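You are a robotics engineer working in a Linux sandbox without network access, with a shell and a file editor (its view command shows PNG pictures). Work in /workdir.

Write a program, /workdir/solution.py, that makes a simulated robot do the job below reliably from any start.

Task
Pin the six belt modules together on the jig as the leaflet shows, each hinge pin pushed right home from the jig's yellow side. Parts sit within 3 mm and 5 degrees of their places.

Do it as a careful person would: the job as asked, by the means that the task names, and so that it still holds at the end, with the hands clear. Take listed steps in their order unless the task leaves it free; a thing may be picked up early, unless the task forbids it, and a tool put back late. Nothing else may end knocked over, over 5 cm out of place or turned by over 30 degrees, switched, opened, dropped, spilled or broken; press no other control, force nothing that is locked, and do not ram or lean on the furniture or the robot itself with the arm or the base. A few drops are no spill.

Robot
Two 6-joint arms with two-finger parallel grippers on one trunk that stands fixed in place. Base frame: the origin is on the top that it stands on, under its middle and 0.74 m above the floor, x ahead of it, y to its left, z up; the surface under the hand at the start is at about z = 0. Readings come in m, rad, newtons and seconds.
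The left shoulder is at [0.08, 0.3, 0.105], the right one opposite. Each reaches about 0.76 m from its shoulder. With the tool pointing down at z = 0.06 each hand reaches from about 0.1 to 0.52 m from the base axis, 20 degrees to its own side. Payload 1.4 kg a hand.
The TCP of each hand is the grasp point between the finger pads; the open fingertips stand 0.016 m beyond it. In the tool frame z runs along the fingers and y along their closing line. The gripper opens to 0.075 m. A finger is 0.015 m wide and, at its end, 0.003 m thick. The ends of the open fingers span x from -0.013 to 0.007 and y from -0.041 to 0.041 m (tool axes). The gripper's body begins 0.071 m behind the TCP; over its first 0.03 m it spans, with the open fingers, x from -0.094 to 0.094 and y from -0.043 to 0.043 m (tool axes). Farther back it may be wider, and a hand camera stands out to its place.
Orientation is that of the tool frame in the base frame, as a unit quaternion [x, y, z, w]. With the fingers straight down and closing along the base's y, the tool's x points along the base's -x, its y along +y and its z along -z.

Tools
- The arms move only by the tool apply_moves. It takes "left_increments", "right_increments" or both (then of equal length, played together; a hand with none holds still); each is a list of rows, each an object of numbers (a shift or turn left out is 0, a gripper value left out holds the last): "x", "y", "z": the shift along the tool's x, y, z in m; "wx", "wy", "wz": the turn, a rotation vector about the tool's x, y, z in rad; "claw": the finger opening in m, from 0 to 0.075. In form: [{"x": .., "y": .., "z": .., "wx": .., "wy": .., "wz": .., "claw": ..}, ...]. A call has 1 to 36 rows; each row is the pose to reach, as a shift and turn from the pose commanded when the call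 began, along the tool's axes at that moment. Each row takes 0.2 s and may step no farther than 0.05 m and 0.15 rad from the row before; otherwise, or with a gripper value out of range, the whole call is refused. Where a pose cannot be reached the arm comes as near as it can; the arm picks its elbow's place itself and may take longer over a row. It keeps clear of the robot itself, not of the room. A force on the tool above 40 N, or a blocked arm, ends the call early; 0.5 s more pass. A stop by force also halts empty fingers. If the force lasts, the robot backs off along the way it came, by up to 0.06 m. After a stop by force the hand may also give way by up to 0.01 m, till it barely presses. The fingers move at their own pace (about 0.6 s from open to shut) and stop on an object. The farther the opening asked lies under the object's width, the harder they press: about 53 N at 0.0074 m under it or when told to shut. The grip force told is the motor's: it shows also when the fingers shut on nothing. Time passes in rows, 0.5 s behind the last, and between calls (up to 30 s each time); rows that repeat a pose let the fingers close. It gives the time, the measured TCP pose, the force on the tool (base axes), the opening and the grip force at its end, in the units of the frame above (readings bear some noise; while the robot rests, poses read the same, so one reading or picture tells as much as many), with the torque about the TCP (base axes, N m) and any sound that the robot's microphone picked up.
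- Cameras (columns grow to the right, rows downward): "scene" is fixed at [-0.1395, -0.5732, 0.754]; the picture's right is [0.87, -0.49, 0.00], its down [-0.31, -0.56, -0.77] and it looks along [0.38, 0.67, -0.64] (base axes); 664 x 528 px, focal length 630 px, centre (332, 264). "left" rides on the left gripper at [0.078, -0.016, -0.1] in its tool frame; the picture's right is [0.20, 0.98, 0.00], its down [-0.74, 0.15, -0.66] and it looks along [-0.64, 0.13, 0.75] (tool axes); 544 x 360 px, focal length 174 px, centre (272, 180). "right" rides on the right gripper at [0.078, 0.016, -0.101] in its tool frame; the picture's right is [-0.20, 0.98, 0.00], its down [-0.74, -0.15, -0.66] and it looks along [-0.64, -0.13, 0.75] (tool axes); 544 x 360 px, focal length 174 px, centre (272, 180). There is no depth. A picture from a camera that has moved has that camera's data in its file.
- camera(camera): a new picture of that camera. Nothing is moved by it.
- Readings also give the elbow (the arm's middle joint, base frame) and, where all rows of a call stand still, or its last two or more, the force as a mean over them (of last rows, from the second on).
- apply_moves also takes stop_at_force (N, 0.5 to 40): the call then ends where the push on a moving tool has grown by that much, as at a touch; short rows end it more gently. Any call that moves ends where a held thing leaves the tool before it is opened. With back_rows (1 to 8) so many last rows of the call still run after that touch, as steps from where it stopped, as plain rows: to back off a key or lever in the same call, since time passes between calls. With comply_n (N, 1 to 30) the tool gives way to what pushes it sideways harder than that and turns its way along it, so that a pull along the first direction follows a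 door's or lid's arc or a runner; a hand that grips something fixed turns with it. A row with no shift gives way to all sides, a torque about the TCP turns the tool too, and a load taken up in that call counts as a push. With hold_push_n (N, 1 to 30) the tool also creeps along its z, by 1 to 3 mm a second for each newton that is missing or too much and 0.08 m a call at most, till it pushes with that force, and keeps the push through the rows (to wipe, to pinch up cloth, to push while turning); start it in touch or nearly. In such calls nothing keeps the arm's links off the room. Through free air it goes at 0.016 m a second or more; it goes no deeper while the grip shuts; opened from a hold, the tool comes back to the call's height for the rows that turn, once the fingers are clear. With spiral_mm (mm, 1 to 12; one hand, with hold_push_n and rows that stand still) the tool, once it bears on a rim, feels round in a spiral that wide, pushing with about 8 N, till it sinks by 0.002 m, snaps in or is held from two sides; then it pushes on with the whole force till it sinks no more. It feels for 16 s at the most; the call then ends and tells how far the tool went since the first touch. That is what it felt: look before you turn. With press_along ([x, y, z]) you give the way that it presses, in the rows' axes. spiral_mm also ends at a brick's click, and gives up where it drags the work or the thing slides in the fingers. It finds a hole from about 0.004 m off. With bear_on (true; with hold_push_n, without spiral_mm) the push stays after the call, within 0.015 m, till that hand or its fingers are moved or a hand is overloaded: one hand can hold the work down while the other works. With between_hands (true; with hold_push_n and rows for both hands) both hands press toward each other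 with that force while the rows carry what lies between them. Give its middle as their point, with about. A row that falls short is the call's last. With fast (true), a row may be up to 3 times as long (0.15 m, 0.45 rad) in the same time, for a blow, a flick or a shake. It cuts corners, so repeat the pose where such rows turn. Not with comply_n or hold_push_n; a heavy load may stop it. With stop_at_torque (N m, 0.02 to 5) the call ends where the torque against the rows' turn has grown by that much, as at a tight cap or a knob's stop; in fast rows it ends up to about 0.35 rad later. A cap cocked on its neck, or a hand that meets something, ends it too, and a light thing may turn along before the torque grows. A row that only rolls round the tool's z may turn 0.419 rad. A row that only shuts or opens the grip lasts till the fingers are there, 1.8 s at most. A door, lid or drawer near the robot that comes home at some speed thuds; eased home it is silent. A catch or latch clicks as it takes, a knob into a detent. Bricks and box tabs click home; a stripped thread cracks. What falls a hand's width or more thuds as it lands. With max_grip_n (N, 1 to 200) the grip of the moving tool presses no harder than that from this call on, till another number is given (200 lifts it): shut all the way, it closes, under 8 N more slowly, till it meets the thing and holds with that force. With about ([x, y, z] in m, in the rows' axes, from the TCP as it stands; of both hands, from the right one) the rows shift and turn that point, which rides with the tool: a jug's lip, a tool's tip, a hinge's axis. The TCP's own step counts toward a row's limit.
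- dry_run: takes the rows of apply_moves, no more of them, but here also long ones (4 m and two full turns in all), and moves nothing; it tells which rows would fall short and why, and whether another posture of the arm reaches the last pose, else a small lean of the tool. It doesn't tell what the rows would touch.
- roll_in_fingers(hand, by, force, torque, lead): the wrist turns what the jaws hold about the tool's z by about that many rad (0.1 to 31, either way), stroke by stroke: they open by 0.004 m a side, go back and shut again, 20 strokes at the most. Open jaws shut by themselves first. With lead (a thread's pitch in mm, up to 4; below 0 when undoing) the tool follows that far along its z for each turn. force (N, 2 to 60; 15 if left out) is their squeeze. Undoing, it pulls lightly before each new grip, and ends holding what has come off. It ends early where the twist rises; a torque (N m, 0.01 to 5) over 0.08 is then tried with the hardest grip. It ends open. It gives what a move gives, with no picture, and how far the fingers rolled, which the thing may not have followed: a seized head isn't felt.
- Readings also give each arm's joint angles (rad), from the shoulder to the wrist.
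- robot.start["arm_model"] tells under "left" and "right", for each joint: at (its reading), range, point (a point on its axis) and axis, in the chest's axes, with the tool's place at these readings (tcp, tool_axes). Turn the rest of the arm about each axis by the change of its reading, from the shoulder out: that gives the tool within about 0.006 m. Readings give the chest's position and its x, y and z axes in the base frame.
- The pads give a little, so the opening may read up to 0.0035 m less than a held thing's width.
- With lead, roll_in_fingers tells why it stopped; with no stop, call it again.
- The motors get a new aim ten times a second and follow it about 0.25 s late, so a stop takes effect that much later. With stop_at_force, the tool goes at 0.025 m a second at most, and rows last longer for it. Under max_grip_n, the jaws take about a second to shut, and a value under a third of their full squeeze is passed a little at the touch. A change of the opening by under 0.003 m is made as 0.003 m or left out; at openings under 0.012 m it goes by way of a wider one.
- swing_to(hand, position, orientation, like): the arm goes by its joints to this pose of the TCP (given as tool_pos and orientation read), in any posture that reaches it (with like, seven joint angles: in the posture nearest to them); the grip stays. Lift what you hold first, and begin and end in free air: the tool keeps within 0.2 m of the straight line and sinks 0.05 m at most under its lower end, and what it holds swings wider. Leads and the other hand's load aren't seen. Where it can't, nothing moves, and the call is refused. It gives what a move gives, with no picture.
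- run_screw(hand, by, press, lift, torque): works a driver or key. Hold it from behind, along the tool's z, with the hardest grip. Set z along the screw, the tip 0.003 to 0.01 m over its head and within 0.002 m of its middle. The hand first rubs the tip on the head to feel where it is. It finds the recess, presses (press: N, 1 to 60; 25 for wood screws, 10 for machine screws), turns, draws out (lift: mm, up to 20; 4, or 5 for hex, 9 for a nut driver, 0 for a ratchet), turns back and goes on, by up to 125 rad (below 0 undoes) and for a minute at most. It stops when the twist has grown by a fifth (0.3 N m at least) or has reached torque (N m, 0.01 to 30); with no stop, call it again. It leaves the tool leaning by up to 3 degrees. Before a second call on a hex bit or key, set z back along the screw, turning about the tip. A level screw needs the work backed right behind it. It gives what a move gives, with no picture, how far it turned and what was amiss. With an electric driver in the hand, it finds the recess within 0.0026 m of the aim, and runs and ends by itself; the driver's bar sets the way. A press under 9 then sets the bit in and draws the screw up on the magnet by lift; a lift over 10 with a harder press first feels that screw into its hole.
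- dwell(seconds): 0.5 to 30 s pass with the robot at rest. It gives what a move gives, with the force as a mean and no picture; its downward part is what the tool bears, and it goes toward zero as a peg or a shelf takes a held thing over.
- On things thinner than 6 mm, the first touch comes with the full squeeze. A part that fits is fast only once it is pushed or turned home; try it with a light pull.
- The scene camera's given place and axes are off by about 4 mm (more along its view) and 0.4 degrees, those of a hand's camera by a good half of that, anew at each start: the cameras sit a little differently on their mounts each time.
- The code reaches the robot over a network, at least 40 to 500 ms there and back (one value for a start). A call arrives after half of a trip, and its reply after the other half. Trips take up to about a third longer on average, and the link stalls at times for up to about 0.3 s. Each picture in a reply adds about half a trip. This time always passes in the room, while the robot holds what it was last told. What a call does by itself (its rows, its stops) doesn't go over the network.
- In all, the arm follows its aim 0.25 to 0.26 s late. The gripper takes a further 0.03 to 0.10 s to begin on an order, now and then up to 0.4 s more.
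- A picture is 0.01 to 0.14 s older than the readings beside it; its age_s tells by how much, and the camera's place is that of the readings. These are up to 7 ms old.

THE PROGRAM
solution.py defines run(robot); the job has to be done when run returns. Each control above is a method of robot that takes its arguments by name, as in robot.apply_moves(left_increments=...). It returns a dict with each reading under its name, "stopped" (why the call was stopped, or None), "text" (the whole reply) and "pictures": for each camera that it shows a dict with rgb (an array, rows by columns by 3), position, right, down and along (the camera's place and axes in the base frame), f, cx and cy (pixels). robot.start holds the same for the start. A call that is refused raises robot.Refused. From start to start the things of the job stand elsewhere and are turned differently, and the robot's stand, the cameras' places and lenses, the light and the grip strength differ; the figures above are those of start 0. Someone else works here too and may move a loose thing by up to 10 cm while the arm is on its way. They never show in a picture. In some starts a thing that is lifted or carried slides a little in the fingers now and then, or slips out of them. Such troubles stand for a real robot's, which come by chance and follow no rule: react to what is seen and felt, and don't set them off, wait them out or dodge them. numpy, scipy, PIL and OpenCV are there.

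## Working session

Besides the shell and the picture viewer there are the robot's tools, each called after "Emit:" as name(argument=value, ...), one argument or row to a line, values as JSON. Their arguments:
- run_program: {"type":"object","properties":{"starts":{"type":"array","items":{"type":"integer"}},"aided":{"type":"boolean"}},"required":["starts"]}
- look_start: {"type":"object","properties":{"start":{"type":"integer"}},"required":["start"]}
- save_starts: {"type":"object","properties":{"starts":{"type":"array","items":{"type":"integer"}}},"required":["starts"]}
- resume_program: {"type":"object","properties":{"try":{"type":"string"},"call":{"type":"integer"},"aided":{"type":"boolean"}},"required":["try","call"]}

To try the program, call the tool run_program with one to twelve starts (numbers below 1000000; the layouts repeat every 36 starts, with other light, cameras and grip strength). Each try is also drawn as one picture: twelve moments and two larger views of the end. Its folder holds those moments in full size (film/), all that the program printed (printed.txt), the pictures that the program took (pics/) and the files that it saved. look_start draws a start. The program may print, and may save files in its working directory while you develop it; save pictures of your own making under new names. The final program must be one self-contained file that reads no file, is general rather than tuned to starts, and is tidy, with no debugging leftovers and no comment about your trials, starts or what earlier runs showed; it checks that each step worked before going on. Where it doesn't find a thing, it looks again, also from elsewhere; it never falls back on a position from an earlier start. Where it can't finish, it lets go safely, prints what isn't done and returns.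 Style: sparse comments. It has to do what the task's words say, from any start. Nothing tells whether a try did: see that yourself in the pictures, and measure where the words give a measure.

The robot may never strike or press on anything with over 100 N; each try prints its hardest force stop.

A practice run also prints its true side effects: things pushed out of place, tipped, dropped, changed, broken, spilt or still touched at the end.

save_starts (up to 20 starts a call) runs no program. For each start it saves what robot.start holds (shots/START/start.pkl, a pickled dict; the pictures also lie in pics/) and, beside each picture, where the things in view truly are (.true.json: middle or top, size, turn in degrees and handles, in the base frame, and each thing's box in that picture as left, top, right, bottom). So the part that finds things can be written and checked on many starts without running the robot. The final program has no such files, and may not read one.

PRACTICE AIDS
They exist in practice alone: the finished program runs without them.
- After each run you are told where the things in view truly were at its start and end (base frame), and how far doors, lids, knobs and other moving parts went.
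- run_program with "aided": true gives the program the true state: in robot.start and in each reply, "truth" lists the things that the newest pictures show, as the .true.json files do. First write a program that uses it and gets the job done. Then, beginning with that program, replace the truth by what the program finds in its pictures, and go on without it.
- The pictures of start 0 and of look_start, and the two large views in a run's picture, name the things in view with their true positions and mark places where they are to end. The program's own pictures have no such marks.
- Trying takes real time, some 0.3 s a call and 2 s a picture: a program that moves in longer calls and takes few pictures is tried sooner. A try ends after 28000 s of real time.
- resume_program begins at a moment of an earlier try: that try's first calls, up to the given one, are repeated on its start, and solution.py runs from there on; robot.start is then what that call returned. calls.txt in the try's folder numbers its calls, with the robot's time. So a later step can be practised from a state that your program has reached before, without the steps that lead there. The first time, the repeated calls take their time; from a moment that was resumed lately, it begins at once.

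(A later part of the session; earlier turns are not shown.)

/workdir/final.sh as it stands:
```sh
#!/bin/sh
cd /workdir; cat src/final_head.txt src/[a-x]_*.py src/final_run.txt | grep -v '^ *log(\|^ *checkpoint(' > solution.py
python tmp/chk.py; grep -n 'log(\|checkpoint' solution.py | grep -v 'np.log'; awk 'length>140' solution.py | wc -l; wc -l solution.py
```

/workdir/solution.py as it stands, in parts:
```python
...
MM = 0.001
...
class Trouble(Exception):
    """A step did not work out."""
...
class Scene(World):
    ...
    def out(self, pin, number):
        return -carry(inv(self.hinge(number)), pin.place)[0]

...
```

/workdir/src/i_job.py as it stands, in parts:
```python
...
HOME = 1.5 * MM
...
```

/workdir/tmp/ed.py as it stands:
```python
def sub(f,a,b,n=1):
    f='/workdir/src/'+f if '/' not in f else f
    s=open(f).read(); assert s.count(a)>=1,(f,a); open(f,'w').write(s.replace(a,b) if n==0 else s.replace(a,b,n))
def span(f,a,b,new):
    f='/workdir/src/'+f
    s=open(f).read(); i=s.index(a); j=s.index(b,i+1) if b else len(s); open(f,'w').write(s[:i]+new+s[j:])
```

```bash
cd /workdir && cat src/i_job.py
```

```text
# ---------------------------------------------------------------- the job

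HOME = 1.5 * MM
PATIENCE = 10       # attempts at one step; each step that gets done gives the others two more
PADS = pose(FINGERTIP - 5 * MM * Z)


def squared(T, axis):
    """A part's pose in the hand after the pads have centred it and pressed one of its axes into line."""
    turn = np.cross(T[:3, axis], Y * np.sign(T[1, axis]))
    return pose(T[:3, 3] * [1, 0, 1], rot(turn) @ T[:3, :3])


class Job:
    def __init__(self, robot):
        self.scene = Scene(robot)
        self.planner = Planner(self.scene)
        self.arms, self.jig, self.rack = self.scene.arms, self.scene.jig, self.scene.rack
        self.pushes = collections.Counter()
        self.unsure = set()     # parts whose pose between the pads is not to be trusted

    def travel(self, arm, T, claw=None):
        self.scene.make_way(arm)
        arm.travel(T, claw)

    # -- looking

    def look(self, arm, needed=None):
        """Takes a picture and fits the fixtures in view, a body that has to be seen and the load."""
        scene = self.scene
        view = scene.view(arm)
        for body in dict.fromkeys((self.jig, self.rack, needed or self.jig)):
            if body is needed:
                self.follow(view, body)
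            elif scene.shown(view, body) > .3:
                scene.fit(view, body)
        if needed is self.jig:
            self.check_belt(view)
        if arm.load:
            self.check_load(arm, view)
        return view

    def follow(self, view, body):
        """Fits a body that has to be seen; a poor fit is tried again with more doubt."""
        scene, prior = self.scene, self.scene.save()
        score = scene.fit(view, body, .45)
        if score < .62:
            first = scene.save()
            scene.restore(prior)
            if body.kind in HANDLING:
                body.doubt(spread(4 * MM, 0, 0, .1))
            else:
                view.camera.parent.play.doubt(2 * PLAY)
            if not scene.fit(view, body, max(.45, score + .06), 1000):
                scene.restore(first)
                if not score:
                    body.present = body.kind not in HANDLING
                    raise Trouble("something is not where it was")

    def check_belt(self, view):
        scene = self.scene
        for module in scene.modules:
            if module.present and module.parent is self.jig and scene.shown(view, module) > .6 and scene.matches(view, module) < .3:
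                module.present = False
                raise Trouble("a module is gone from its peg")

    def check_load(self, arm, view):
        """Follows a part that has slid or swung between the pads."""
        scene, load = self.scene, arm.load
        if arm.width < MM:
            raise Trouble("a part slipped out of the fingers")
        if scene.screened(view, load) > .3:
            return
        is_pin, across = load.kind == ORANGE, abs(load.value[1, :3])
        least, sigma = .35 if is_pin else .5, np.r_[4 * MM * (1 - across), .15 * across]
        marks = np.array([HEAD_MIDDLE * X, PIN_NECK * X]) if is_pin else load.shape.corners
        saved, before = scene.save(), view.project(carry(load.pose, marks))
        stayed = scene.fit(view, load, 0, 0)
        scene.restore(saved)
        load.doubt(sigma)
        found = scene.fit(view, load, least, 800)
        slid = norm(view.project(carry(load.pose, marks)) - before).mean()
        log('   load', round(stayed, 2), round(found, 2), round(slid, 2))
        if found:
            unmoved = slid < 2.2 or found < stayed + .15 * is_pin
        else:
            unmoved = not is_pin and scene.matches(view, load) > .45
        if unmoved:
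            scene.restore(saved)
            if not is_pin:
                scene.fit(view, load, least, 0)
            return
        if not found:
            guesses = [(view, PADS @ turned(swing * Y) @ inv(PADS) @ load.value) for swing in degrees(-60, 60, 15)]
            scene.best(load, guesses, sigma * [.5, .5, .5, 1, 1, 1], least)
            log('   swung', gap(saved[1][scene.unknowns.index(load)]['value'], load.value) * 1e3)
        if load not in self.unsure and (is_pin or not found or slid > 6):
            self.unsure.add(load)
            raise Trouble("a part is not in the fingers as it was")

    def aim(self, arm, target, body, tolerance, turn=.012, point=np.zeros(3)):
        """Brings a point of the tool to where it is at a pose that depends on what is seen."""
        for _ in range(6):
            arm.slide(target(), settle=True)
            view = self.look(arm, body)
            miss = gap(arm.pose @ pose(point), target() @ pose(point))
            log('   miss', miss * 1e3)
            if (abs(miss[:3]) < tolerance).all() and norm(miss[3:]) < turn:
                break
        return view

    def approach(self, arm, target, claw):
        """Goes to a pose by the jig; a hand that comes from afar first takes its bearings from further back."""
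        if norm(gap(arm.pose, target())[:3]) > .1 and arm.reaches(hover(target())):
            self.travel(arm, hover(target()), claw)
            self.look(arm, self.jig)
            log('   bearings', gap(arm.pose, hover(target())) * 1e3)
        self.travel(arm, target(), claw)
        self.look(arm, self.jig)
        log('   approached', gap(arm.pose, target()) * 1e3)
        if norm(gap(arm.pose, target())[:3]) > 6 * MM:
            self.aim(arm, target, self.jig, 3 * MM, .04)

    def observe(self, place, earlier=()):
        """A hand's picture of a place from close by, from another side than the earlier eyes."""
        tools, prices = pose(place) @ OUTLOOKS[0], OUTLOOKS[1]
        for eye in earlier:
            prices = prices + 3 * ramp(norm(carry(tools, MOUNT[:3, 3]) - eye), .14, .04)
        _, arm, k = self.planner.single([(tools, OPEN)], prices)
        if arm is None:
            raise Trouble("no hand can look there")
        self.travel(arm, tools[k], None if arm.load else OPEN)
        return self.look(arm)

    # -- taking and leaving

    def take(self, plan):
        part, arm = plan.part, plan.arm
        anchor, is_pin = part.parent or part, part.kind == ORANGE

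        def tool():
            return part.pose @ plan.turn @ plan.grip

        def check(view):
            if part.parent and self.scene.matches(view, part) < .5:
                part.present = False
                raise Trouble("a pin is not where it was")

        if not part.parent:
            part.doubt(spread(2 * MM, 0, 0, .02))
        self.travel(arm, hover(tool()), plan.opening)
        check(self.look(arm, anchor))
        if is_pin:
            check(self.aim(arm, lambda: drawn(tool(), 18 * MM), anchor, 1.5 * MM, .02))
        else:
            self.aim(arm, lambda: raised(tool(), ABOVE), anchor, 3 * MM, .04)
        arm.slide(tool(), speed=.03 if is_pin else .06)
        short = norm(arm.trim(tool(), .8 * MM if is_pin else 1.5 * MM, 3))
        if short > 5 * MM:
            part.present = False
            raise Trouble("the fingers met something beside a part")
        if is_pin:
            view = self.look(arm, part.parent)
            check(view)
            if not part.parent:
                self.scene.fit(view, part, .5)
        log('   at part', gap(arm.pose, tool()) * 1e3)
        self.close_on(part, arm, plan)

    def close_on(self, part, arm, plan):
        before, axis = arm.pose, abs(plan.grip[:2, 1]).argmax()
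        sigma = np.r_[1.5 * MM - 1.1 * MM * np.eye(3)[axis], .006 + .024 * np.eye(3)[axis]]
        askew = part.kind != ORANGE and plan.turn[0, 0] < .99
        if part.kind == ORANGE:
            sigma = [.8 * MM, .2 * MM, .8 * MM, 0, .01, .004]
        arm.grip(0.0)
        log('   width', arm.width)
        if not -3.8 * MM < arm.width - plan.width < 5 * MM * askew:
            part.present = False
            raise Trouble("the fingers did not close on the part")
        self.unsure.discard(part)
        propped = part.kind == ORANGE and not part.parent and part.place[2] > 5.5 * MM
        if askew or propped:
            self.unsure.add(part)
        part.put(squared(inv(nudged(before, gap(before, arm.pose) / 2)) @ part.pose @ plan.turn, axis), sigma, arm)

    def release(self, arm, part, T, sigma, parent=None):
        here = arm.pose
        part.put(T, sigma, parent)
        self.unsure.discard(part)
        arm.grip(min(arm.width + 14 * MM, 68 * MM))
        arm.withdraw(raised(here, ABOVE), hover(here))

    def set_down(self, arm, part, site, lean):
        leans = HANDLING[part.kind].leans
        self.travel(arm, hover(site @ leans[lean] @ inv(part.value)))
        self.look(arm)
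        tool = afloat(raised(site @ leans[lean] @ inv(part.value), -MM), .5 * MM)
        arm.slide(raised(tool, ABOVE), tool, speed=.04)
        arm.trim(tool, [1, 1, MM], 2)
        self.release(arm, part, site @ leans[0], [3 * MM, 5 * MM, .1 * MM, .001, .002, .08])

    def free_hands(self, but=()):
        for arm in self.arms:
            if arm.load and arm.load not in but:
                self.set_down(arm, arm.load, *self.planner.resting_place(arm.load))

    def bring(self, parts, giving):
        """Takes one of the parts in hand; gives the plan, or None if the part needs another grip."""
        self.free_hands(parts)
        plan = self.planner.carry_plan(parts, giving, self.unsure)
        if plan.part.parent is not plan.arm:
            self.take(plan)
            plan.arm.withdraw(raised(plan.arm.pose, ABOVE), hover(plan.arm.pose))
            self.look(plan.arm)
        if plan.site is not None:
            self.set_down(plan.arm, plan.part, plan.site, plan.variant)
        elif plan.part not in self.unsure:
            return plan

    # -- modules

    def place_module(self, number):
        loose = [m for m in self.scene.modules if m.kind == BELT[number] and m.present and m.parent is not self.jig]
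        if not loose:
            raise Trouble("no module of this kind is to be seen")
        goals = self.jig.pose @ seat(number) @ FLIPS
        plan = self.bring(loose, lambda grips: self.planner.at_rest(loose[0], goals[:, None] @ grips))
        if plan:
            self.seat_module(plan.arm, plan.part, number, FLIPS[plan.variant])
            if all(module.parent is self.jig for module in self.scene.modules):
                self.inspect()

    def seat_module(self, arm, module, number, flip):
        def target(height, aside=0.0):
            return self.jig.pose @ pose([aside, 0, height]) @ seat(number) @ flip @ inv(module.value)

        higher = raised(hover(target(0)), 25 * MM)
        self.travel(arm, higher if arm.reaches(higher) else hover(target(0)))
        self.look(arm, self.jig)
        for aside in np.array([0, 0, .8, -.8]) * MM:
            self.aim(arm, lambda: target(ABOVE, aside), self.jig, np.array([.45, .7, 1.2]) * MM)
            for height in (8 * MM, -1.5 * MM):
                arm.slide(target(height, aside), speed=.02)
                short = -arm.trim(target(height, aside), [1, 1, 2.7 * MM], 2)[2]
                log('   seat', height, gap(arm.pose, target(height)) * 1e3)
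                if short > 4 * MM:
                    break
            else:
                self.release(arm, module, seat(number), SEATED, self.jig)
                return self.check_seat(self.look(arm, self.jig), module, number)
            arm.slide(target(ABOVE, aside))
            module.doubt(spread(MM, MM, .015, .015))
            arm.play.doubt(2 * PLAY)
            self.look(arm, self.jig)
        self.unsure.add(module)
        raise Trouble("a module does not go down on its peg")

    def check_seat(self, view, module, number):
        saved = self.scene.save()
        module.doubt(spread(2 * MM, 3 * MM, .08, .05))
        found = self.scene.fit(view, module, .5, 600)
        off = gap(seat(number), module.value)
        log('   seated', found, off * 1e3)
        pinned = any(self.scene.on_jig(self.scene.pins, y) for y in HINGES if abs(y - PEGS[number]) < .03)
        if not pinned and (norm(off[:3]) > 5 * MM or norm(off[3:]) > .125):
            module.put(module.pose, spread(MM, MM, .03, .03))
            raise Trouble("a module does not sit on its peg")
        self.scene.restore(saved)
        if not found:
            module.present = False
            raise Trouble("a module is gone from its peg")

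    # -- pins

    def pin_hinge(self, number):
        scene, planner = self.scene, self.planner
        pin = scene.on_jig(scene.pins, HINGES[number])
        if pin is None:
            loose = [p for p in scene.pins if p.present and p.parent is not self.jig]
            if not loose:
                raise Trouble("no pin is to be seen")
            prices = np.array([3 * ((out - LET_GO[0]) / (13 * MM)) ** 3 + planner.pushing(number, out)[0] / 2 for out in LET_GO])
            if number == 0 or not scene.on_jig(scene.pins, HINGES[number - 1]):
                prices[LET_GO > TIPPING] = np.inf
            plan = self.bring(loose, lambda grips: planner.feeding(number, grips, prices))
            if not plan:
                return
            pin, (depth, roll) = plan.part, divmod(plan.variant, len(ROLLS[0]))
            self.feed_pin(plan.arm, pin, number, ROLLS[0][roll], LET_GO[depth])
        else:
            self.free_hands()
            if norm(scene.stray(pin, number)) > 7 * MM:
                self.right_pin(pin, number)
        self.push_pin(pin, number)

    def feeder(self, pin, number, roll, aside=0.0):
        """The tool's pose as a function of how far out a held pin is."""
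        return lambda out: raised(self.scene.hinge(number, out), aside) @ roll @ inv(pin.value)

    def feed_pin(self, arm, pin, number, roll, depth):
        start = self.scene.run_up(number)
        self.travel(arm, self.feeder(pin, number, roll, ABOVE)(start))
        self.look(arm, self.jig)
        for aside in np.array([0, 0, 1.8, -1.8]) * MM:
            target = self.feeder(pin, number, roll, aside)
            tip = carry(pin.value, PIN_HALF * X)
            self.aim(arm, lambda: target(start), self.jig, np.array([1.5, .7, .7]) * MM, .015, tip)
            if self.drive_pin(arm, pin, number, target, depth):
                return
            if pin in self.unsure or arm.width < MM:
                break
        self.unsure.add(pin)
        raise Trouble("a pin does not find its hole")

    def right_pin(self, pin, number):
        plan, out = self.planner.righting(pin, number), self.scene.out(pin, number)
        pin.doubt([3 * MM, 2 * MM, 3 * MM, 0, .05, .03])
        self.take(plan)
        target = self.feeder(pin, number, plan.turn)
        with contextlib.suppress(Trouble):
            plan.arm.slide(target(out), speed=.015)
            self.look(plan.arm, self.jig)
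        if not self.drive_pin(plan.arm, pin, number, target, min(LET_GO[1], out - MM)):
            raise Trouble("a pin does not go further in")

    def drive_pin(self, arm, pin, number, target, depth):
        """Feeds a held pin along its hinge and lets go. Where it sticks too early, it is drawn out again."""
        scene, inward = self.scene, self.jig.pose[:3, 0]
        with contextlib.suppress(Trouble):
            for _ in range(3):
                start = scene.out(pin, number)
                for out in np.linspace(start, depth, max(round((start - depth) / (4 * MM)), 1) + 1)[1:]:
                    arm.inch(target(out))
                    if out + 3 * MM < scene.out(pin, number) < ENTRY - 8 * MM:
                        arm.press(target(out), 3 * inward)
                    log('   fed', round(out * 1e3), gap(pin.pose @ pose(PIN_HALF * X), scene.hinge(number, out) @ pose(PIN_HALF * X))[:3] * 1e3)
                    if scene.out(pin, number) > out + 4 * MM:
                        break
                self.look(arm, self.jig)
                log('   fed to', scene.out(pin, number) * 1e3)
                if not max(depth + .5 * MM, 33 * MM) < scene.out(pin, number) < 42 * MM:
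                    break
        if scene.out(pin, number) > max(TIPPING, depth + 2 * MM) or not all(module.present for module in scene.modules):
            with contextlib.suppress(Trouble):
                arm.slide(pose((scene.out(pin, number) - scene.run_up(number)) * inward) @ arm.pose, speed=.03)
        if arm.width < MM or scene.out(pin, number) > ENTRY - 6 * MM:
            return False
        here = arm.pose
        scene.hang(pin, number, scene.out(pin, number))
        self.unsure.discard(pin)
        arm.grip(max(arm.width + 8 * MM, 14 * MM))
        arm.withdraw(drawn(here, 14 * MM), raised(drawn(here, 14 * MM), 20 * MM))
        self.check_pin(self.look(arm, self.jig), pin, number)
        return True

    def check_pin(self, view, pin, number):
        """Measures how far a pin stands out of its hinge."""
        scene = self.scene
        pin.doubt([3 * MM, 0, 0, 0, 0, 0])
        scene.fit(view, pin, .3, 400)
        log('   pin out', scene.out(pin, number) * 1e3, scene.matches(view, pin), scene.stray(pin, number) * 1e3)
        if scene.matches(view, pin) < .5:
            pin.present = False
            raise Trouble("a pin is not in its hinge")

    def push_pin(self, pin, number):
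        scene = self.scene
        cost, arm, k = self.planner.pushing(number, scene.out(pin, number), [pin])
        if arm is None:
            raise NoWay("no hand can get behind a pin")
        log('PUSH', number, arm.hand, round(cost, 2), 'lean', k // 44 * 10 - 30, 'roll', k // 4 % 11 * 15 - 75, 'yaw', k % 4 * 90)
        start = max(scene.out(pin, number), MM) + 4 * MM

        def tool(out):
            return pose(scene.stray(pin, number) * min(out / (start - 4 * MM), 1) ** 2) @ scene.hinge(number, out) @ PUSHERS[0][k]

        self.approach(arm, lambda: raised(tool(start), ABOVE), 0.0)
        self.aim(arm, lambda: tool(start), self.jig, 1.2 * MM, .03)
        for out in np.linspace(start, 0, int(start / (4 * MM)) + 2)[1:]:
            arm.inch(tool(out))
        log('   pushed', gap(arm.pose, tool(0)) * 1e3)
        arm.press(arm.pose, min(8 + 3 * self.pushes[pin], 17) * self.jig.pose[:3, 0])
        self.pushes[pin] += 1
        out = max(gap(arm.pose, tool(0))[:3] @ self.jig.pose[:3, 0], 0)
        scene.hang(pin, number, out)
        pin.doubt([out / 2, 0, 0, 0, 0, 0])
        back = tool(out + 5 * MM)
        arm.withdraw(back, raised(back, ABOVE))
        with contextlib.suppress(Trouble):
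            arm.withdraw(raised(back, 2 * ABOVE))
            arm.grip(45 * MM)
        self.check_pin(self.look(arm, self.jig), pin, number)
        if scene.out(pin, number) > HOME:
            raise Trouble("a pin does not go home")

    # -- the whole

    def todo(self):
        """The open steps, in the leaflet's order; pins only once all modules are on."""
        scene = self.scene
        steps = [(f"module {n + 1} is not on the jig", self.place_module, n)
                 for n, y in enumerate(PEGS) if not scene.on_jig(scene.modules, y)]
        unfinished = bool(steps)
        for n in np.argsort([norm(carry(self.jig.pose, y * Y) - BASES).min() for y in HINGES]):
            pin = scene.on_jig(scene.pins, HINGES[n])
            if unfinished or pin is None or scene.out(pin, n) > HOME:
                steps.append((f"pin {n + 1} is not home", None if unfinished else self.pin_hinge, n))
        return steps

    def inspect(self):
        """Looks over every module on the jig and every pin in it."""
        scene = self.scene
        for numbers in ((0, 1), (2, 3), (4, 5)):
            view = self.observe(carry(self.jig.pose, seat(numbers[0])[:3, 3] - [.01, HINGES[1] / 2, 0]))
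            for n in numbers:
                if module := scene.on_jig(scene.modules, PEGS[n]):
                    self.check_seat(view, module, n)
                if n < len(HINGES) and (pin := scene.on_jig(scene.pins, HINGES[n])):
                    self.check_pin(view, pin, n)

    def back_off(self, arm):
        """Takes a hand out of the work: straight up if it can, else along the fingers or away from the robot."""
        for way in (Z, Z, -arm.pose[:3, 2], Z + X / 2):
            if arm.pose[2, 3] > .085:
                return
            with contextlib.suppress(Trouble):
                if not arm.load and MM < arm.width < OPEN - 4 * MM:
                    arm.grip(min(arm.width + 9 * MM, OPEN))
                cramped = arm.room(arm.q[None], arm.width)[2, 0] < 12 * MM
                free = pose(4 * MM * X) @ arm.pose if cramped else drawn(arm.pose, 10 * MM)
                arm.withdraw(free, pose(way * (.095 - free[2, 3]) / max(way[2], .5)) @ free)

    def recover(self):
        for arm in self.arms:
            if (part := arm.load) and arm.width < MM:
                self.unsure.discard(part)
                part.put(part.pose, np.zeros(6))
                part.present = False
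            self.back_off(arm)
        self.search()

    def examine(self, place):
        views = [self.observe(place)]
        if any(not pin.present for pin in self.scene.pins):
            views += [self.observe(place, [views[0].camera.place]), self.scene.view()]
        self.scene.survey(views)

    def search(self):
        """Looks for whatever has gone astray: first where it last was, then all around."""
        scene = self.scene
        for part in scene.lost:
            if part.kind in HANDLING and part.place.any() and not part.present:
                with contextlib.suppress(Trouble):
                    self.examine(part.place * [1, 1, .3])
        for headings, reach in (((1.25, .5, -.25, -1.), 0.0), ((-.8, -1.4), 0.0), ((1.6, .9, .1, -.6, -1.4), .3)):
            if scene.lost:
                views = scene.look_around(headings, reach)
                for _, eye, ray in scene.stray_heads(views)[:2]:
                    if any(not pin.present for pin in scene.pins) and self.rack.present:
                        scene.now()
                        with contextlib.suppress(Trouble):
                            self.examine(eye + ray * (.02 - eye[2]) / ray[2])
                scene.now()

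    def start(self):
        for arm in self.arms:
            arm.go([arm.q - [0, .15, 0, 0, 0, 0], lookout(arm.q[0])])
        self.search()
        if not (self.jig.present and self.rack.present):
            raise Trouble("the jig or the pin rack is not to be seen")

    def work(self):
        self.start()
        attempts, failures, fewest = collections.Counter(), collections.Counter(), len(self.todo())

        def doable():
            return [(name, step, number) for name, step, number in self.todo() if step and attempts[name] < PATIENCE]

        while True:
            if len(self.todo()) < fewest:
                fewest = len(self.todo())
                for name in attempts:
                    attempts[name] = min(attempts[name], PATIENCE - 2)
            name, step, number = (doable() or [("the belt is not checked", None, None)])[0]
            checkpoint(self, name)
            attempts[name] += 1
            self.planner.unrest = .4 * failures[name]
            try:
                if step:
                    step(number)
                elif attempts[name] > 3:
                    break
                else:
                    self.inspect()
                    if not doable():
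                        break
            except Trouble as why:
                log('TROUBLE', name, why)
                print(f"Setback while {name}: {why}.")
                failures[name] += 1
                attempts[name] += 4 * isinstance(why, NoWay)
                with contextlib.suppress(Trouble):
                    self.recover()
                    if failures[name] == 3:
                        self.inspect()

    def finish(self):
        """Lays down whatever is still held, takes the hands away and tells what is left undone."""
        for arm in self.arms:
            with contextlib.suppress(Trouble):
                self.back_off(arm)
                if arm.load:
                    self.set_down(arm, arm.load, *self.planner.resting_place(arm.load))
            with contextlib.suppress(Trouble):
                arm.park()
        left = [name for name, _, _ in self.todo()]
        print("Not done: " + "; ".join(left) if left else "The belt is pinned.")
```

```bash
cd /workdir && cp -r src old/src_050 && python - <<'E'
import sys
sys.path.insert(0,'tmp')
from ed import *
sub('i_job.py',"HOME = 1.5 * MM\n","HOME = .9 * MM      # how far out a pin may seem to stand; twice that once it has had three pushes\n")
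sub('i_job.py',"        if scene.out(pin, number) > HOME:\n            raise Trouble(\"a pin does not go home\")\n","        if not self.is_home(pin, number):\n            raise Trouble(\"a pin does not go home\")\n\n    def is_home(self, pin, number):\n        return self.scene.out(pin, number) < HOME * (1 if self.pushes[pin] < 3 else 2)\n")
sub('i_job.py',"if unfinished or pin is None or scene.out(pin, n) > HOME:","if unfinished or pin is None or not self.is_home(pin, n):")
E
./final.sh; grep -n "is_home\|HOME" solution.py; head -30 solution.py; tail -15 solution.py
```

```text
0
2153 solution.py
1641:HOME = .9 * MM      # how far out a pin may seem to stand; twice that once it has had three pushes
2018:        if not self.is_home(pin, number):
2021:    def is_home(self, pin, number):
2022:        return self.scene.out(pin, number) < HOME * (1 if self.pushes[pin] < 3 else 2)
2034:            if unfinished or pin is None or not self.is_home(pin, n):
"""Pins six belt modules together on a jig.

Shapes of the parts are fitted to the cameras' pictures, which also tells how far the arms stand from their readings.
Each step is planned among the known things, steered by the hand's camera and checked before the next one.
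"""
import collections
import contextlib
import itertools

import cv2
import numpy as np
from scipy.optimize import least_squares
from scipy.spatial import ConvexHull
from scipy.spatial.transform import Rotation

X, Y, Z = np.eye(3)


# ---------------------------------------------------------------- poses

def rot(vector):
    return cv2.Rodrigues(np.asarray(vector, float))[0]


def rotvec(matrix):
    return Rotation.from_matrix(matrix).as_rotvec()


def pose(p=(0, 0, 0), R=np.eye(3)):
    T = np.eye(4)
                    self.set_down(arm, arm.load, *self.planner.resting_place(arm.load))
            with contextlib.suppress(Trouble):
                arm.park()
        left = [name for name, _, _ in self.todo()]
        print("Not done: " + "; ".join(left) if left else "The belt is pinned.")


def run(robot):
    job = Job(robot)
    try:
        job.work()
    except Trouble as why:
        print(f"Stopped: {why}.")
    finally:
        job.finish()
```

Emit:
run_program(
  starts=[1048,1049,1050,1051,1052,1053,1054,1055,1056,1057,1058,1059],
)

```text
start 1048: the program ran to its end; ended at 797 s after 409 calls; force stops 0; side effects: none; picture: runs/051_start1048/film.png
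truly, at the start (base frame, m): belt module middle [0.151, 0.151, 0.008], turned 70.0 degrees; flight module middle [0.436, 0.298, 0.022], turned -91.0 degrees; belt module middle [0.335, 0.213, 0.008], turned -162.0 degrees; belt module middle [0.309, 0.341, 0.008], turned -114.0 degrees; flight module middle [0.195, 0.513, 0.022], turned -148.0 degrees; hinge pin middle [0.267, -0.153, 0.021], turned -90.0 degrees; hinge pin middle [0.267, -0.198, 0.021], turned -90.0 degrees; hinge pin middle [0.267, -0.239, 0.021], turned -90.0 degrees; hinge pin middle [0.267, -0.284, 0.021], turned -90.0 degrees; hinge pin middle [0.267, -0.325, 0.021], turned -90.0 degrees; leaflet middle [0.54, 0.011, 0.133], turned -107.0 degrees
truly, at the end (base frame, m): belt module middle [0.255, -0.045, 0.044], turned 90.0 degrees; flight module middle [0.255, 0.107, 0.058], turned 91.0 degrees; belt module middle [0.255, 0.069, 0.044], turned 91.0 degrees; belt module middle [0.255, 0.031, 0.044], turned 92.0 degrees; flight module middle [0.255, -0.007, 0.058], turned 90.0 degrees; belt module middle [0.255, 0.145, 0.044], turned -89.0 degrees; hinge pin middle [0.25, 0.126, 0.044], turned -89.0 degrees; hinge pin middle [0.25, 0.088, 0.044], turned -89.0 degrees; hinge pin middle [0.25, 0.05, 0.044], turned -88.0 degrees; hinge pin middle [0.249, -0.026, 0.044], turned -90.0 degrees; hinge pin middle [0.25, 0.012, 0.044], turned -89.0 degrees
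The belt is pinned.

start 1049: the program ran to its end; ended at 814 s after 423 calls; force stops 0; side effects: none; picture: runs/051_start1049/film.png
truly, at the start (base frame, m): belt module middle [0.157, -0.003, 0.008], turned -57.0 degrees; flight module middle [0.363, 0.103, 0.022], turned 163.0 degrees; belt module middle [0.351, 0.009, 0.008], turned -85.0 degrees; belt module middle [0.268, 0.119, 0.008], turned -71.0 degrees; flight module middle [0.096, 0.097, 0.022], turned 31.0 degrees; belt module middle [0.33, 0.24, 0.008], turned 123.0 degrees; hinge pin middle [0.267, -0.353, 0.021], turned -90.0 degrees; hinge pin middle [0.267, -0.398, 0.021], turned -90.0 degrees; hinge pin middle [0.267, -0.439, 0.021], turned -90.0 degrees; hinge pin middle [0.267, -0.484, 0.021], turned -90.0 degrees; hinge pin middle [0.267, -0.525, 0.021], turned -90.0 degrees
truly, at the end (base frame, m): belt module middle [0.255, -0.055, 0.044], turned -88.0 degrees; flight module middle [0.255, -0.093, 0.058], turned 90.0 degrees; belt module middle [0.255, -0.131, 0.044], turned -89.0 degrees; belt module middle [0.255, -0.169, 0.044], turned -89.0 degrees; flight module middle [0.255, -0.207, 0.058], turned 91.0 degrees; belt module middle [0.255, -0.245, 0.044], turned -90.0 degrees; hinge pin middle [0.25, -0.074, 0.044], turned -89.0 degrees; hinge pin middle [0.25, -0.112, 0.044], turned -90.0 degrees; hinge pin middle [0.249, -0.226, 0.044], turned -90.0 degrees; hinge pin middle [0.25, -0.188, 0.044], turned -89.0 degrees; hinge pin middle [0.25, -0.15, 0.044], turned -89.0 degrees
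The belt is pinned.

start 1050: the program ran to its end; ended at 791 s after 409 calls; force stops 0; side effects: none; picture: runs/051_start1050/film.png
truly, at the start (base frame, m): belt module middle [0.227, 0.017, 0.008], turned 54.0 degrees; flight module middle [0.331, 0.104, 0.022], turned 158.0 degrees; belt module middle [0.379, -0.014, 0.008], turned -84.0 degrees; belt module middle [0.12, 0.142, 0.008], turned -174.0 degrees; flight module middle [0.33, 0.248, 0.022], turned 170.0 degrees; belt module middle [0.471, 0.193, 0.008], turned -107.0 degrees; hinge pin middle [0.267, -0.403, 0.021], turned -90.0 degrees; hinge pin middle [0.267, -0.448, 0.021], turned -90.0 degrees; hinge pin middle [0.267, -0.489, 0.021], turned -90.0 degrees; hinge pin middle [0.267, -0.534, 0.021], turned -90.0 degrees; hinge pin middle [0.267, -0.575, 0.021], turned -90.0 degrees; leaflet middle [0.495, -0.312, 0.133], turned -91.0 degrees
truly, at the end (base frame, m): belt module middle [0.255, -0.105, 0.044], turned 92.0 degrees; flight module middle [0.255, -0.257, 0.058], turned -90.0 degrees; belt module middle [0.255, -0.181, 0.044], turned -90.0 degrees; belt module middle [0.255, -0.295, 0.044], turned 90.0 degrees; flight module middle [0.255, -0.143, 0.058], turned 91.0 degrees; belt module middle [0.255, -0.219, 0.044], turned 90.0 degrees; hinge pin middle [0.25, -0.124, 0.044], turned -88.0 degrees; hinge pin middle [0.25, -0.276, 0.044], turned -90.0 degrees; hinge pin middle [0.25, -0.238, 0.044], turned -90.0 degrees; hinge pin middle [0.249, -0.2, 0.044], turned -90.0 degrees; hinge pin middle [0.25, -0.162, 0.044], turned -89.0 degrees
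The belt is pinned.

start 1051: the program ran to its end; ended at 788 s after 406 calls; force stops 0; side effects: none; picture: runs/051_start1051/film.png
truly, at the start (base frame, m): belt module middle [0.101, 0.101, 0.008], turned 50.0 degrees; flight module middle [0.466, 0.219, 0.022], turned 2.0 degrees; belt module middle [0.331, 0.172, 0.008], turned -23.0 degrees; belt module middle [0.186, 0.183, 0.008], turned 84.0 degrees; belt module middle [0.303, 0.326, 0.008], turned 125.0 degrees; hinge pin middle [0.267, -0.253, 0.021], turned -90.0 degrees; hinge pin middle [0.267, -0.298, 0.021], turned -90.0 degrees; hinge pin middle [0.267, -0.339, 0.021], turned -90.0 degrees; hinge pin middle [0.267, -0.384, 0.021], turned -90.0 degrees; hinge pin middle [0.267, -0.425, 0.021], turned -90.0 degrees; leaflet middle [0.489, -0.102, 0.133], turned -94.0 degrees
truly, at the end (base frame, m): belt module middle [0.255, -0.069, 0.044], turned 90.0 degrees; flight module middle [0.255, -0.107, 0.058], turned -90.0 degrees; belt module middle [0.255, -0.031, 0.044], turned -89.0 degrees; flight module middle [0.255, 0.007, 0.058], turned 92.0 degrees; belt module middle [0.255, 0.045, 0.044], turned -89.0 degrees; hinge pin middle [0.249, -0.05, 0.044], turned -89.0 degrees; hinge pin middle [0.25, -0.012, 0.044], turned -88.0 degrees; hinge pin middle [0.25, 0.026, 0.044], turned -88.0 degrees; hinge pin middle [0.25, -0.088, 0.044], turned -90.0 degrees; hinge pin middle [0.25, -0.126, 0.044], turned -90.0 degrees
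The belt is pinned.

start 1052: the program ran to its end; ended at 961 s after 462 calls; force stops 0; side effects: none; picture: runs/051_start1052/film.png
truly, at the start (base frame, m): belt module middle [0.157, -0.035, 0.008], turned -146.0 degrees; flight module middle [0.461, 0.028, 0.022], turned 113.0 degrees; belt module middle [0.336, 0.014, 0.008], turned 75.0 degrees; belt module middle [0.25, 0.011, 0.008], turned -84.0 degrees; flight module middle [0.325, 0.249, 0.022], turned -176.0 degrees; belt module middle [0.463, 0.128, 0.008], turned 163.0 degrees; hinge pin middle [0.267, -0.403, 0.021], turned -90.0 degrees; hinge pin middle [0.267, -0.448, 0.021], turned -90.0 degrees; hinge pin middle [0.267, -0.489, 0.021], turned -90.0 degrees; hinge pin middle [0.267, -0.534, 0.021], turned -90.0 degrees; hinge pin middle [0.267, -0.575, 0.021], turned -90.0 degrees
truly, at the end (base frame, m): belt module middle [0.255, -0.181, 0.044], turned 91.0 degrees; flight module middle [0.255, -0.257, 0.058], turned 91.0 degrees; belt module middle [0.255, -0.219, 0.044], turned -90.0 degrees; belt module middle [0.255, -0.105, 0.044], turned -88.0 degrees; flight module middle [0.255, -0.143, 0.058], turned 90.0 degrees; belt module middle [0.255, -0.295, 0.044], turned -89.0 degrees; hinge pin middle [0.25, -0.238, 0.044], turned -90.0 degrees; hinge pin middle [0.25, -0.276, 0.044], turned -89.0 degrees; hinge pin middle [0.25, -0.124, 0.044], turned 91.0 degrees; hinge pin middle [0.249, -0.2, 0.044], turned -90.0 degrees; hinge pin middle [0.25, -0.162, 0.044], turned -90.0 degrees
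Setback while pin 4 is not home: the right arm fell short: stopped in row 7 (right hand): the held thing left the tool; the commanded pose is now the measured one.
The belt is pinned.

start 1053: the program ran to its end; ended at 980 s after 431 calls; force stops 0; side effects: none; picture: runs/051_start1053/film.png
truly, at the start (base frame, m): belt module middle [0.144, 0.409, 0.008], turned -43.0 degrees; flight module middle [0.294, 0.498, 0.022], turned -90.0 degrees; belt module middle [0.357, 0.336, 0.008], turned 82.0 degrees; belt module middle [0.121, 0.557, 0.008], turned -126.0 degrees; flight module middle [0.185, 0.658, 0.022], turned -136.0 degrees; belt module middle [0.355, 0.592, 0.008], turned -96.0 degrees; hinge pin middle [0.267, 0.047, 0.021], turned -90.0 degrees; hinge pin middle [0.267, 0.002, 0.021], turned -90.0 degrees; hinge pin middle [0.267, -0.039, 0.021], turned -90.0 degrees; hinge pin middle [0.267, -0.084, 0.021], turned -90.0 degrees; hinge pin middle [0.267, -0.125, 0.021], turned -90.0 degrees
truly, at the end (base frame, m): belt module middle [0.255, 0.155, 0.044], turned -89.0 degrees; flight module middle [0.255, 0.307, 0.058], turned 91.0 degrees; belt module middle [0.255, 0.345, 0.044], turned 91.0 degrees; belt module middle [0.255, 0.269, 0.044], turned 91.0 degrees; flight module middle [0.255, 0.193, 0.058], turned 92.0 degrees; belt module middle [0.255, 0.231, 0.044], turned 91.0 degrees; hinge pin middle [0.25, 0.288, 0.044], turned -89.0 degrees; hinge pin middle [0.25, 0.326, 0.044], turned -89.0 degrees; hinge pin middle [0.249, 0.25, 0.044], turned -89.0 degrees; hinge pin middle [0.25, 0.212, 0.044], turned -88.0 degrees; hinge pin middle [0.25, 0.174, 0.044], turned -88.0 degrees
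The belt is pinned.

start 1054: the program ran to its end; ended at 841 s after 408 calls; force stops 0; side effects: none; picture: runs/051_start1054/film.png
truly, at the start (base frame, m): belt module middle [0.163, 0.14, 0.008], turned -76.0 degrees; flight module middle [0.381, 0.394, 0.022], turned -94.0 degrees; belt module middle [0.226, 0.313, 0.008], turned -104.0 degrees; belt module middle [0.223, 0.396, 0.008], turned 79.0 degrees; flight module middle [0.092, 0.494, 0.022], turned 160.0 degrees; belt module middle [0.476, 0.381, 0.008], turned -142.0 degrees; hinge pin middle [0.267, -0.153, 0.021], turned -90.0 degrees; hinge pin middle [0.267, -0.198, 0.021], turned -90.0 degrees; hinge pin middle [0.267, -0.284, 0.021], turned -90.0 degrees; hinge pin middle [0.267, -0.325, 0.021], turned -90.0 degrees; leaflet middle [0.53, 0.001, 0.133], turned -95.0 degrees
truly, at the end (base frame, m): belt module middle [0.255, -0.045, 0.044], turned -91.0 degrees; flight module middle [0.255, 0.107, 0.058], turned 91.0 degrees; belt module middle [0.255, 0.069, 0.044], turned 91.0 degrees; belt module middle [0.255, 0.145, 0.044], turned -89.0 degrees; flight module middle [0.255, -0.007, 0.058], turned -90.0 degrees; belt module middle [0.255, 0.031, 0.044], turned 92.0 degrees; hinge pin middle [0.249, 0.126, 0.044], turned -89.0 degrees; hinge pin middle [0.25, 0.088, 0.044], turned -89.0 degrees; hinge pin middle [0.25, 0.05, 0.044], turned -88.0 degrees; hinge pin middle [0.249, -0.026, 0.044], turned -90.0 degrees; hinge pin middle [0.25, 0.012, 0.044], turned -89.0 degrees
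The belt is pinned.

start 1055: the program ran to its end; ended at 390 s after 147 calls; force stops 0; side effects: none; picture: runs/051_start1055/film.png
truly, at the start (base frame, m): belt module middle [0.033, -0.113, 0.008], turned -111.0 degrees; flight module middle [0.282, 0.097, 0.022], turned 160.0 degrees; belt module middle [0.252, -0.011, 0.008], turned 165.0 degrees; belt module middle [0.144, 0.008, 0.008], turned -81.0 degrees; flight module middle [0.131, 0.203, 0.022], turned -59.0 degrees; belt module middle [0.439, 0.175, 0.008], turned 118.0 degrees; hinge pin middle [0.167, -0.403, 0.021], turned -90.0 degrees; hinge pin middle [0.167, -0.448, 0.021], turned -90.0 degrees; hinge pin middle [0.167, -0.489, 0.021], turned -90.0 degrees; hinge pin middle [0.167, -0.534, 0.021], turned -90.0 degrees; hinge pin middle [0.167, -0.575, 0.021], turned -90.0 degrees
truly, at the end (base frame, m): belt module middle [0.033, -0.113, 0.008], turned -111.0 degrees; flight module middle [0.155, -0.143, 0.058], turned 90.0 degrees; belt module middle [0.155, -0.181, 0.044], turned -90.0 degrees; belt module middle [0.155, -0.105, 0.044], turned -90.0 degrees; flight module middle [0.131, 0.203, 0.022], turned -59.0 degrees; belt module middle [0.155, -0.219, 0.044], turned 91.0 degrees; hinge pin middle [0.167, -0.403, 0.021], turned -90.0 degrees; hinge pin middle [0.167, -0.448, 0.021], turned -90.0 degrees; hinge pin middle [0.167, -0.489, 0.021], turned -90.0 degrees; hinge pin middle [0.167, -0.534, 0.021], turned -90.0 degrees; hinge pin middle [0.167, -0.575, 0.021], turned -90.0 degrees
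Setback while module 5 is not on the jig: no hand can bring a part to its place.
Setback while module 5 is not on the jig: no hand can bring a part to its place.
Setback while module 6 is not on the jig: no hand can bring a part to its place.
Setback while module 6 is not on the jig: no hand can bring a part to its place.
Not done: module 5 is not on the jig; module 6 is not on the jig; pin 5 is not home; pin 4 is not home; pin 3 is not home; pin 2 is not home; pin 1 is not home

start 1056: the program ran to its end; ended at 868 s after 423 calls; force stops 0; side effects: none; picture: runs/051_start1056/film.png
truly, at the start (base frame, m): belt module middle [0.196, 0.025, 0.008], turned 4.0 degrees; flight module middle [0.382, 0.098, 0.022], turned 2.0 degrees; belt module middle [0.381, 0.014, 0.008], turned -58.0 degrees; belt module middle [0.124, 0.126, 0.008], turned -170.0 degrees; flight module middle [0.153, 0.22, 0.022], turned -18.0 degrees; belt module middle [0.316, 0.236, 0.008], turned -136.0 degrees; hinge pin middle [0.267, -0.403, 0.021], turned -90.0 degrees; hinge pin middle [0.267, -0.448, 0.021], turned -90.0 degrees; hinge pin middle [0.267, -0.489, 0.021], turned -90.0 degrees; hinge pin middle [0.267, -0.534, 0.021], turned -90.0 degrees; hinge pin middle [0.267, -0.575, 0.021], turned -90.0 degrees
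truly, at the end (base frame, m): belt module middle [0.255, -0.105, 0.044], turned 92.0 degrees; flight module middle [0.255, -0.143, 0.058], turned -90.0 degrees; belt module middle [0.255, -0.181, 0.044], turned -89.0 degrees; belt module middle [0.255, -0.219, 0.044], turned -90.0 degrees; flight module middle [0.255, -0.257, 0.058], turned -90.0 degrees; belt module middle [0.255, -0.295, 0.044], turned 91.0 degrees; hinge pin middle [0.25, -0.124, 0.044], turned -89.0 degrees; hinge pin middle [0.25, -0.276, 0.044], turned -90.0 degrees; hinge pin middle [0.25, -0.238, 0.044], turned -90.0 degrees; hinge pin middle [0.25, -0.2, 0.044], turned -89.0 degrees; hinge pin middle [0.25, -0.162, 0.044], turned -90.0 degrees
Setback while module 1 is not on the jig: something is not where it was.
The belt is pinned.

start 1057: the program ran to its end; ended at 784 s after 393 calls; force stops 1, the hardest at 40 N; side effects: none; picture: runs/051_start1057/film.png
truly, at the start (base frame, m): belt module middle [0.21, 0.149, 0.008], turned 53.0 degrees; flight module middle [0.304, 0.207, 0.022], turned 25.0 degrees; belt module middle [0.333, 0.11, 0.008], turned 117.0 degrees; belt module middle [0.164, 0.304, 0.008], turned 149.0 degrees; flight module middle [0.273, 0.398, 0.022], turned 51.0 degrees; belt module middle [0.376, 0.368, 0.008], turned -30.0 degrees; hinge pin middle [0.267, -0.253, 0.021], turned -90.0 degrees; hinge pin middle [0.267, -0.298, 0.021], turned -90.0 degrees; hinge pin middle [0.267, -0.339, 0.021], turned -90.0 degrees; hinge pin middle [0.267, -0.384, 0.021], turned -90.0 degrees; hinge pin middle [0.267, -0.425, 0.021], turned -90.0 degrees; leaflet middle [0.518, -0.022, 0.133], turned -86.0 degrees
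truly, at the end (base frame, m): belt module middle [0.255, 0.045, 0.044], turned 90.0 degrees; flight module middle [0.255, -0.107, 0.058], turned -92.0 degrees; belt module middle [0.255, -0.069, 0.044], turned 90.0 degrees; belt module middle [0.143, -0.045, 0.008], turned -92.0 degrees; flight module middle [0.255, 0.007, 0.058], turned -90.0 degrees; belt module middle [0.255, -0.031, 0.044], turned -90.0 degrees; hinge pin middle [0.267, -0.253, 0.021], turned -90.0 degrees; hinge pin middle [0.267, -0.298, 0.021], turned -90.0 degrees; hinge pin middle [0.267, -0.339, 0.021], turned -90.0 degrees; hinge pin middle [0.267, -0.384, 0.021], turned -90.0 degrees; hinge pin middle [0.267, -0.425, 0.021], turned -90.0 degrees
Setback while module 2 is not on the jig: something is not where it was.
Setback while module 6 is not on the jig: the left arm fell short: stopped in row 11 (left hand): the held thing left the tool; the commanded pose is now the measured one.
Setback while module 6 is not on the jig: a module does not go down on its peg.
Setback while module 6 is not on the jig: something is not where it was.
Setback while module 6 is not on the jig: the fingers met something beside a part.
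Setback while module 6 is not on the jig: the left arm fell short: stopped in row 2 (left hand): the force on the tool passed its limit at 40 N (the readings are from after the stop); the commanded pose is now the measured one.
Setback while module 6 is not on the jig: a module does not go down on its peg.
Setback while module 6 is not on the jig: something is not where it was.
Setback while module 6 is not on the jig: a module does not go down on its peg.
Not done: module 6 is not on the jig; pin 5 is not home; pin 4 is not home; pin 3 is not home; pin 1 is not home; pin 2 is not home

start 1058: the program ran to its end; ended at 1093 s after 369 calls; force stops 0; side effects: none; picture: runs/051_start1058/film.png
truly, at the start (base frame, m): belt module middle [-0.009, 0.414, 0.008], turned -54.0 degrees; flight module middle [0.329, 0.511, 0.022], turned 165.0 degrees; belt module middle [0.247, 0.398, 0.008], turned -37.0 degrees; belt module middle [0.191, 0.596, 0.008], turned -12.0 degrees; flight module middle [0.049, 0.609, 0.022], turned 58.0 degrees; belt module middle [0.411, 0.631, 0.008], turned -84.0 degrees; hinge pin middle [0.167, 0.047, 0.021], turned -90.0 degrees; hinge pin middle [0.167, 0.002, 0.021], turned -90.0 degrees; hinge pin middle [0.167, -0.039, 0.021], turned -90.0 degrees; hinge pin middle [0.167, -0.084, 0.021], turned -90.0 degrees; hinge pin middle [0.167, -0.125, 0.021], turned -90.0 degrees; leaflet middle [0.447, 0.218, 0.133], turned -83.0 degrees
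truly, at the end (base frame, m): belt module middle [0.155, 0.155, 0.044], turned 91.0 degrees; flight module middle [0.155, 0.193, 0.058], turned 92.0 degrees; belt module middle [0.155, 0.269, 0.044], turned 89.0 degrees; belt module middle [0.155, 0.345, 0.044], turned 90.0 degrees; flight module middle [0.155, 0.307, 0.058], turned -90.0 degrees; belt module middle [0.155, 0.231, 0.044], turned 90.0 degrees; hinge pin middle [0.15, 0.174, 0.044], turned -89.0 degrees; hinge pin middle [0.167, 0.002, 0.021], turned -90.0 degrees; hinge pin middle [0.167, -0.039, 0.021], turned -90.0 degrees; hinge pin middle [0.167, -0.084, 0.021], turned -90.0 degrees; hinge pin middle [0.167, -0.125, 0.021], turned -90.0 degrees
Setback while module 5 is not on the jig: the left arm cannot reach that far.
Setback while module 5 is not on the jig: a part is not in the fingers as it was.
Setback while pin 2 is not home: no hand can bring a part to its place.
Setback while pin 2 is not home: no hand can bring a part to its place.
Setback while pin 1 is not home: no hand can bring a part to its place.
Setback while pin 1 is not home: no hand can bring a part to its place.
Setback while pin 3 is not home: no hand can bring a part to its place.
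Setback while pin 3 is not home: no hand can bring a part to its place.
Setback while pin 4 is not home: no hand can bring a part to its place.
Setback while pin 4 is not home: no hand can bring a part to its place.
Setback while pin 5 is not home: the right arm fell short: out of reach.
Setback while pin 5 is not home: the right arm fell short: out of reach.
Setback while pin 5 is not home: the right arm fell short: out of reach.
Setback while pin 2 is not home: no hand can bring a part to its place.
Setback while pin 1 is not home: no hand can bring a part to its place.
Setback while pin 3 is not home: no hand can bring a part to its place.
Setback while pin 4 is not home: no hand can bring a part to its place.
Not done: pin 2 is not home; pin 1 is not home; pin 3 is not home; pin 4 is not home

start 1059: the program ran to its end; ended at 867 s after 422 calls; force stops 0; side effects: none; picture: runs/051_start1059/film.png
truly, at the start (base frame, m): belt module middle [0.112, 0.134, 0.008], turned -109.0 degrees; flight module middle [0.456, 0.354, 0.022], turned 35.0 degrees; belt module middle [0.352, 0.309, 0.008], turned 153.0 degrees; belt module middle [0.253, 0.29, 0.008], turned -104.0 degrees; flight module middle [0.22, 0.403, 0.022], turned 178.0 degrees; belt module middle [0.361, 0.473, 0.008], turned 65.0 degrees; hinge pin middle [0.267, -0.153, 0.021], turned -90.0 degrees; hinge pin middle [0.267, -0.198, 0.021], turned -90.0 degrees; hinge pin middle [0.267, -0.239, 0.021], turned -90.0 degrees; hinge pin middle [0.267, -0.284, 0.021], turned -90.0 degrees; hinge pin middle [0.267, -0.325, 0.021], turned -90.0 degrees; leaflet middle [0.468, -0.011, 0.133], turned -76.0 degrees
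truly, at the end (base frame, m): belt module middle [0.255, -0.045, 0.044], turned -89.0 degrees; flight module middle [0.255, -0.007, 0.058], turned -90.0 degrees; belt module middle [0.255, 0.031, 0.044], turned 92.0 degrees; belt module middle [0.255, 0.145, 0.044], turned 91.0 degrees; flight module middle [0.255, 0.107, 0.058], turned 91.0 degrees; belt module middle [0.255, 0.069, 0.044], turned -89.0 degrees; hinge pin middle [0.249, 0.126, 0.044], turned -89.0 degrees; hinge pin middle [0.25, 0.088, 0.044], turned -89.0 degrees; hinge pin middle [0.25, 0.05, 0.044], turned -88.0 degrees; hinge pin middle [0.25, -0.026, 0.044], turned -90.0 degrees; hinge pin middle [0.25, 0.012, 0.044], turned -89.0 degrees
The belt is pinned.
```

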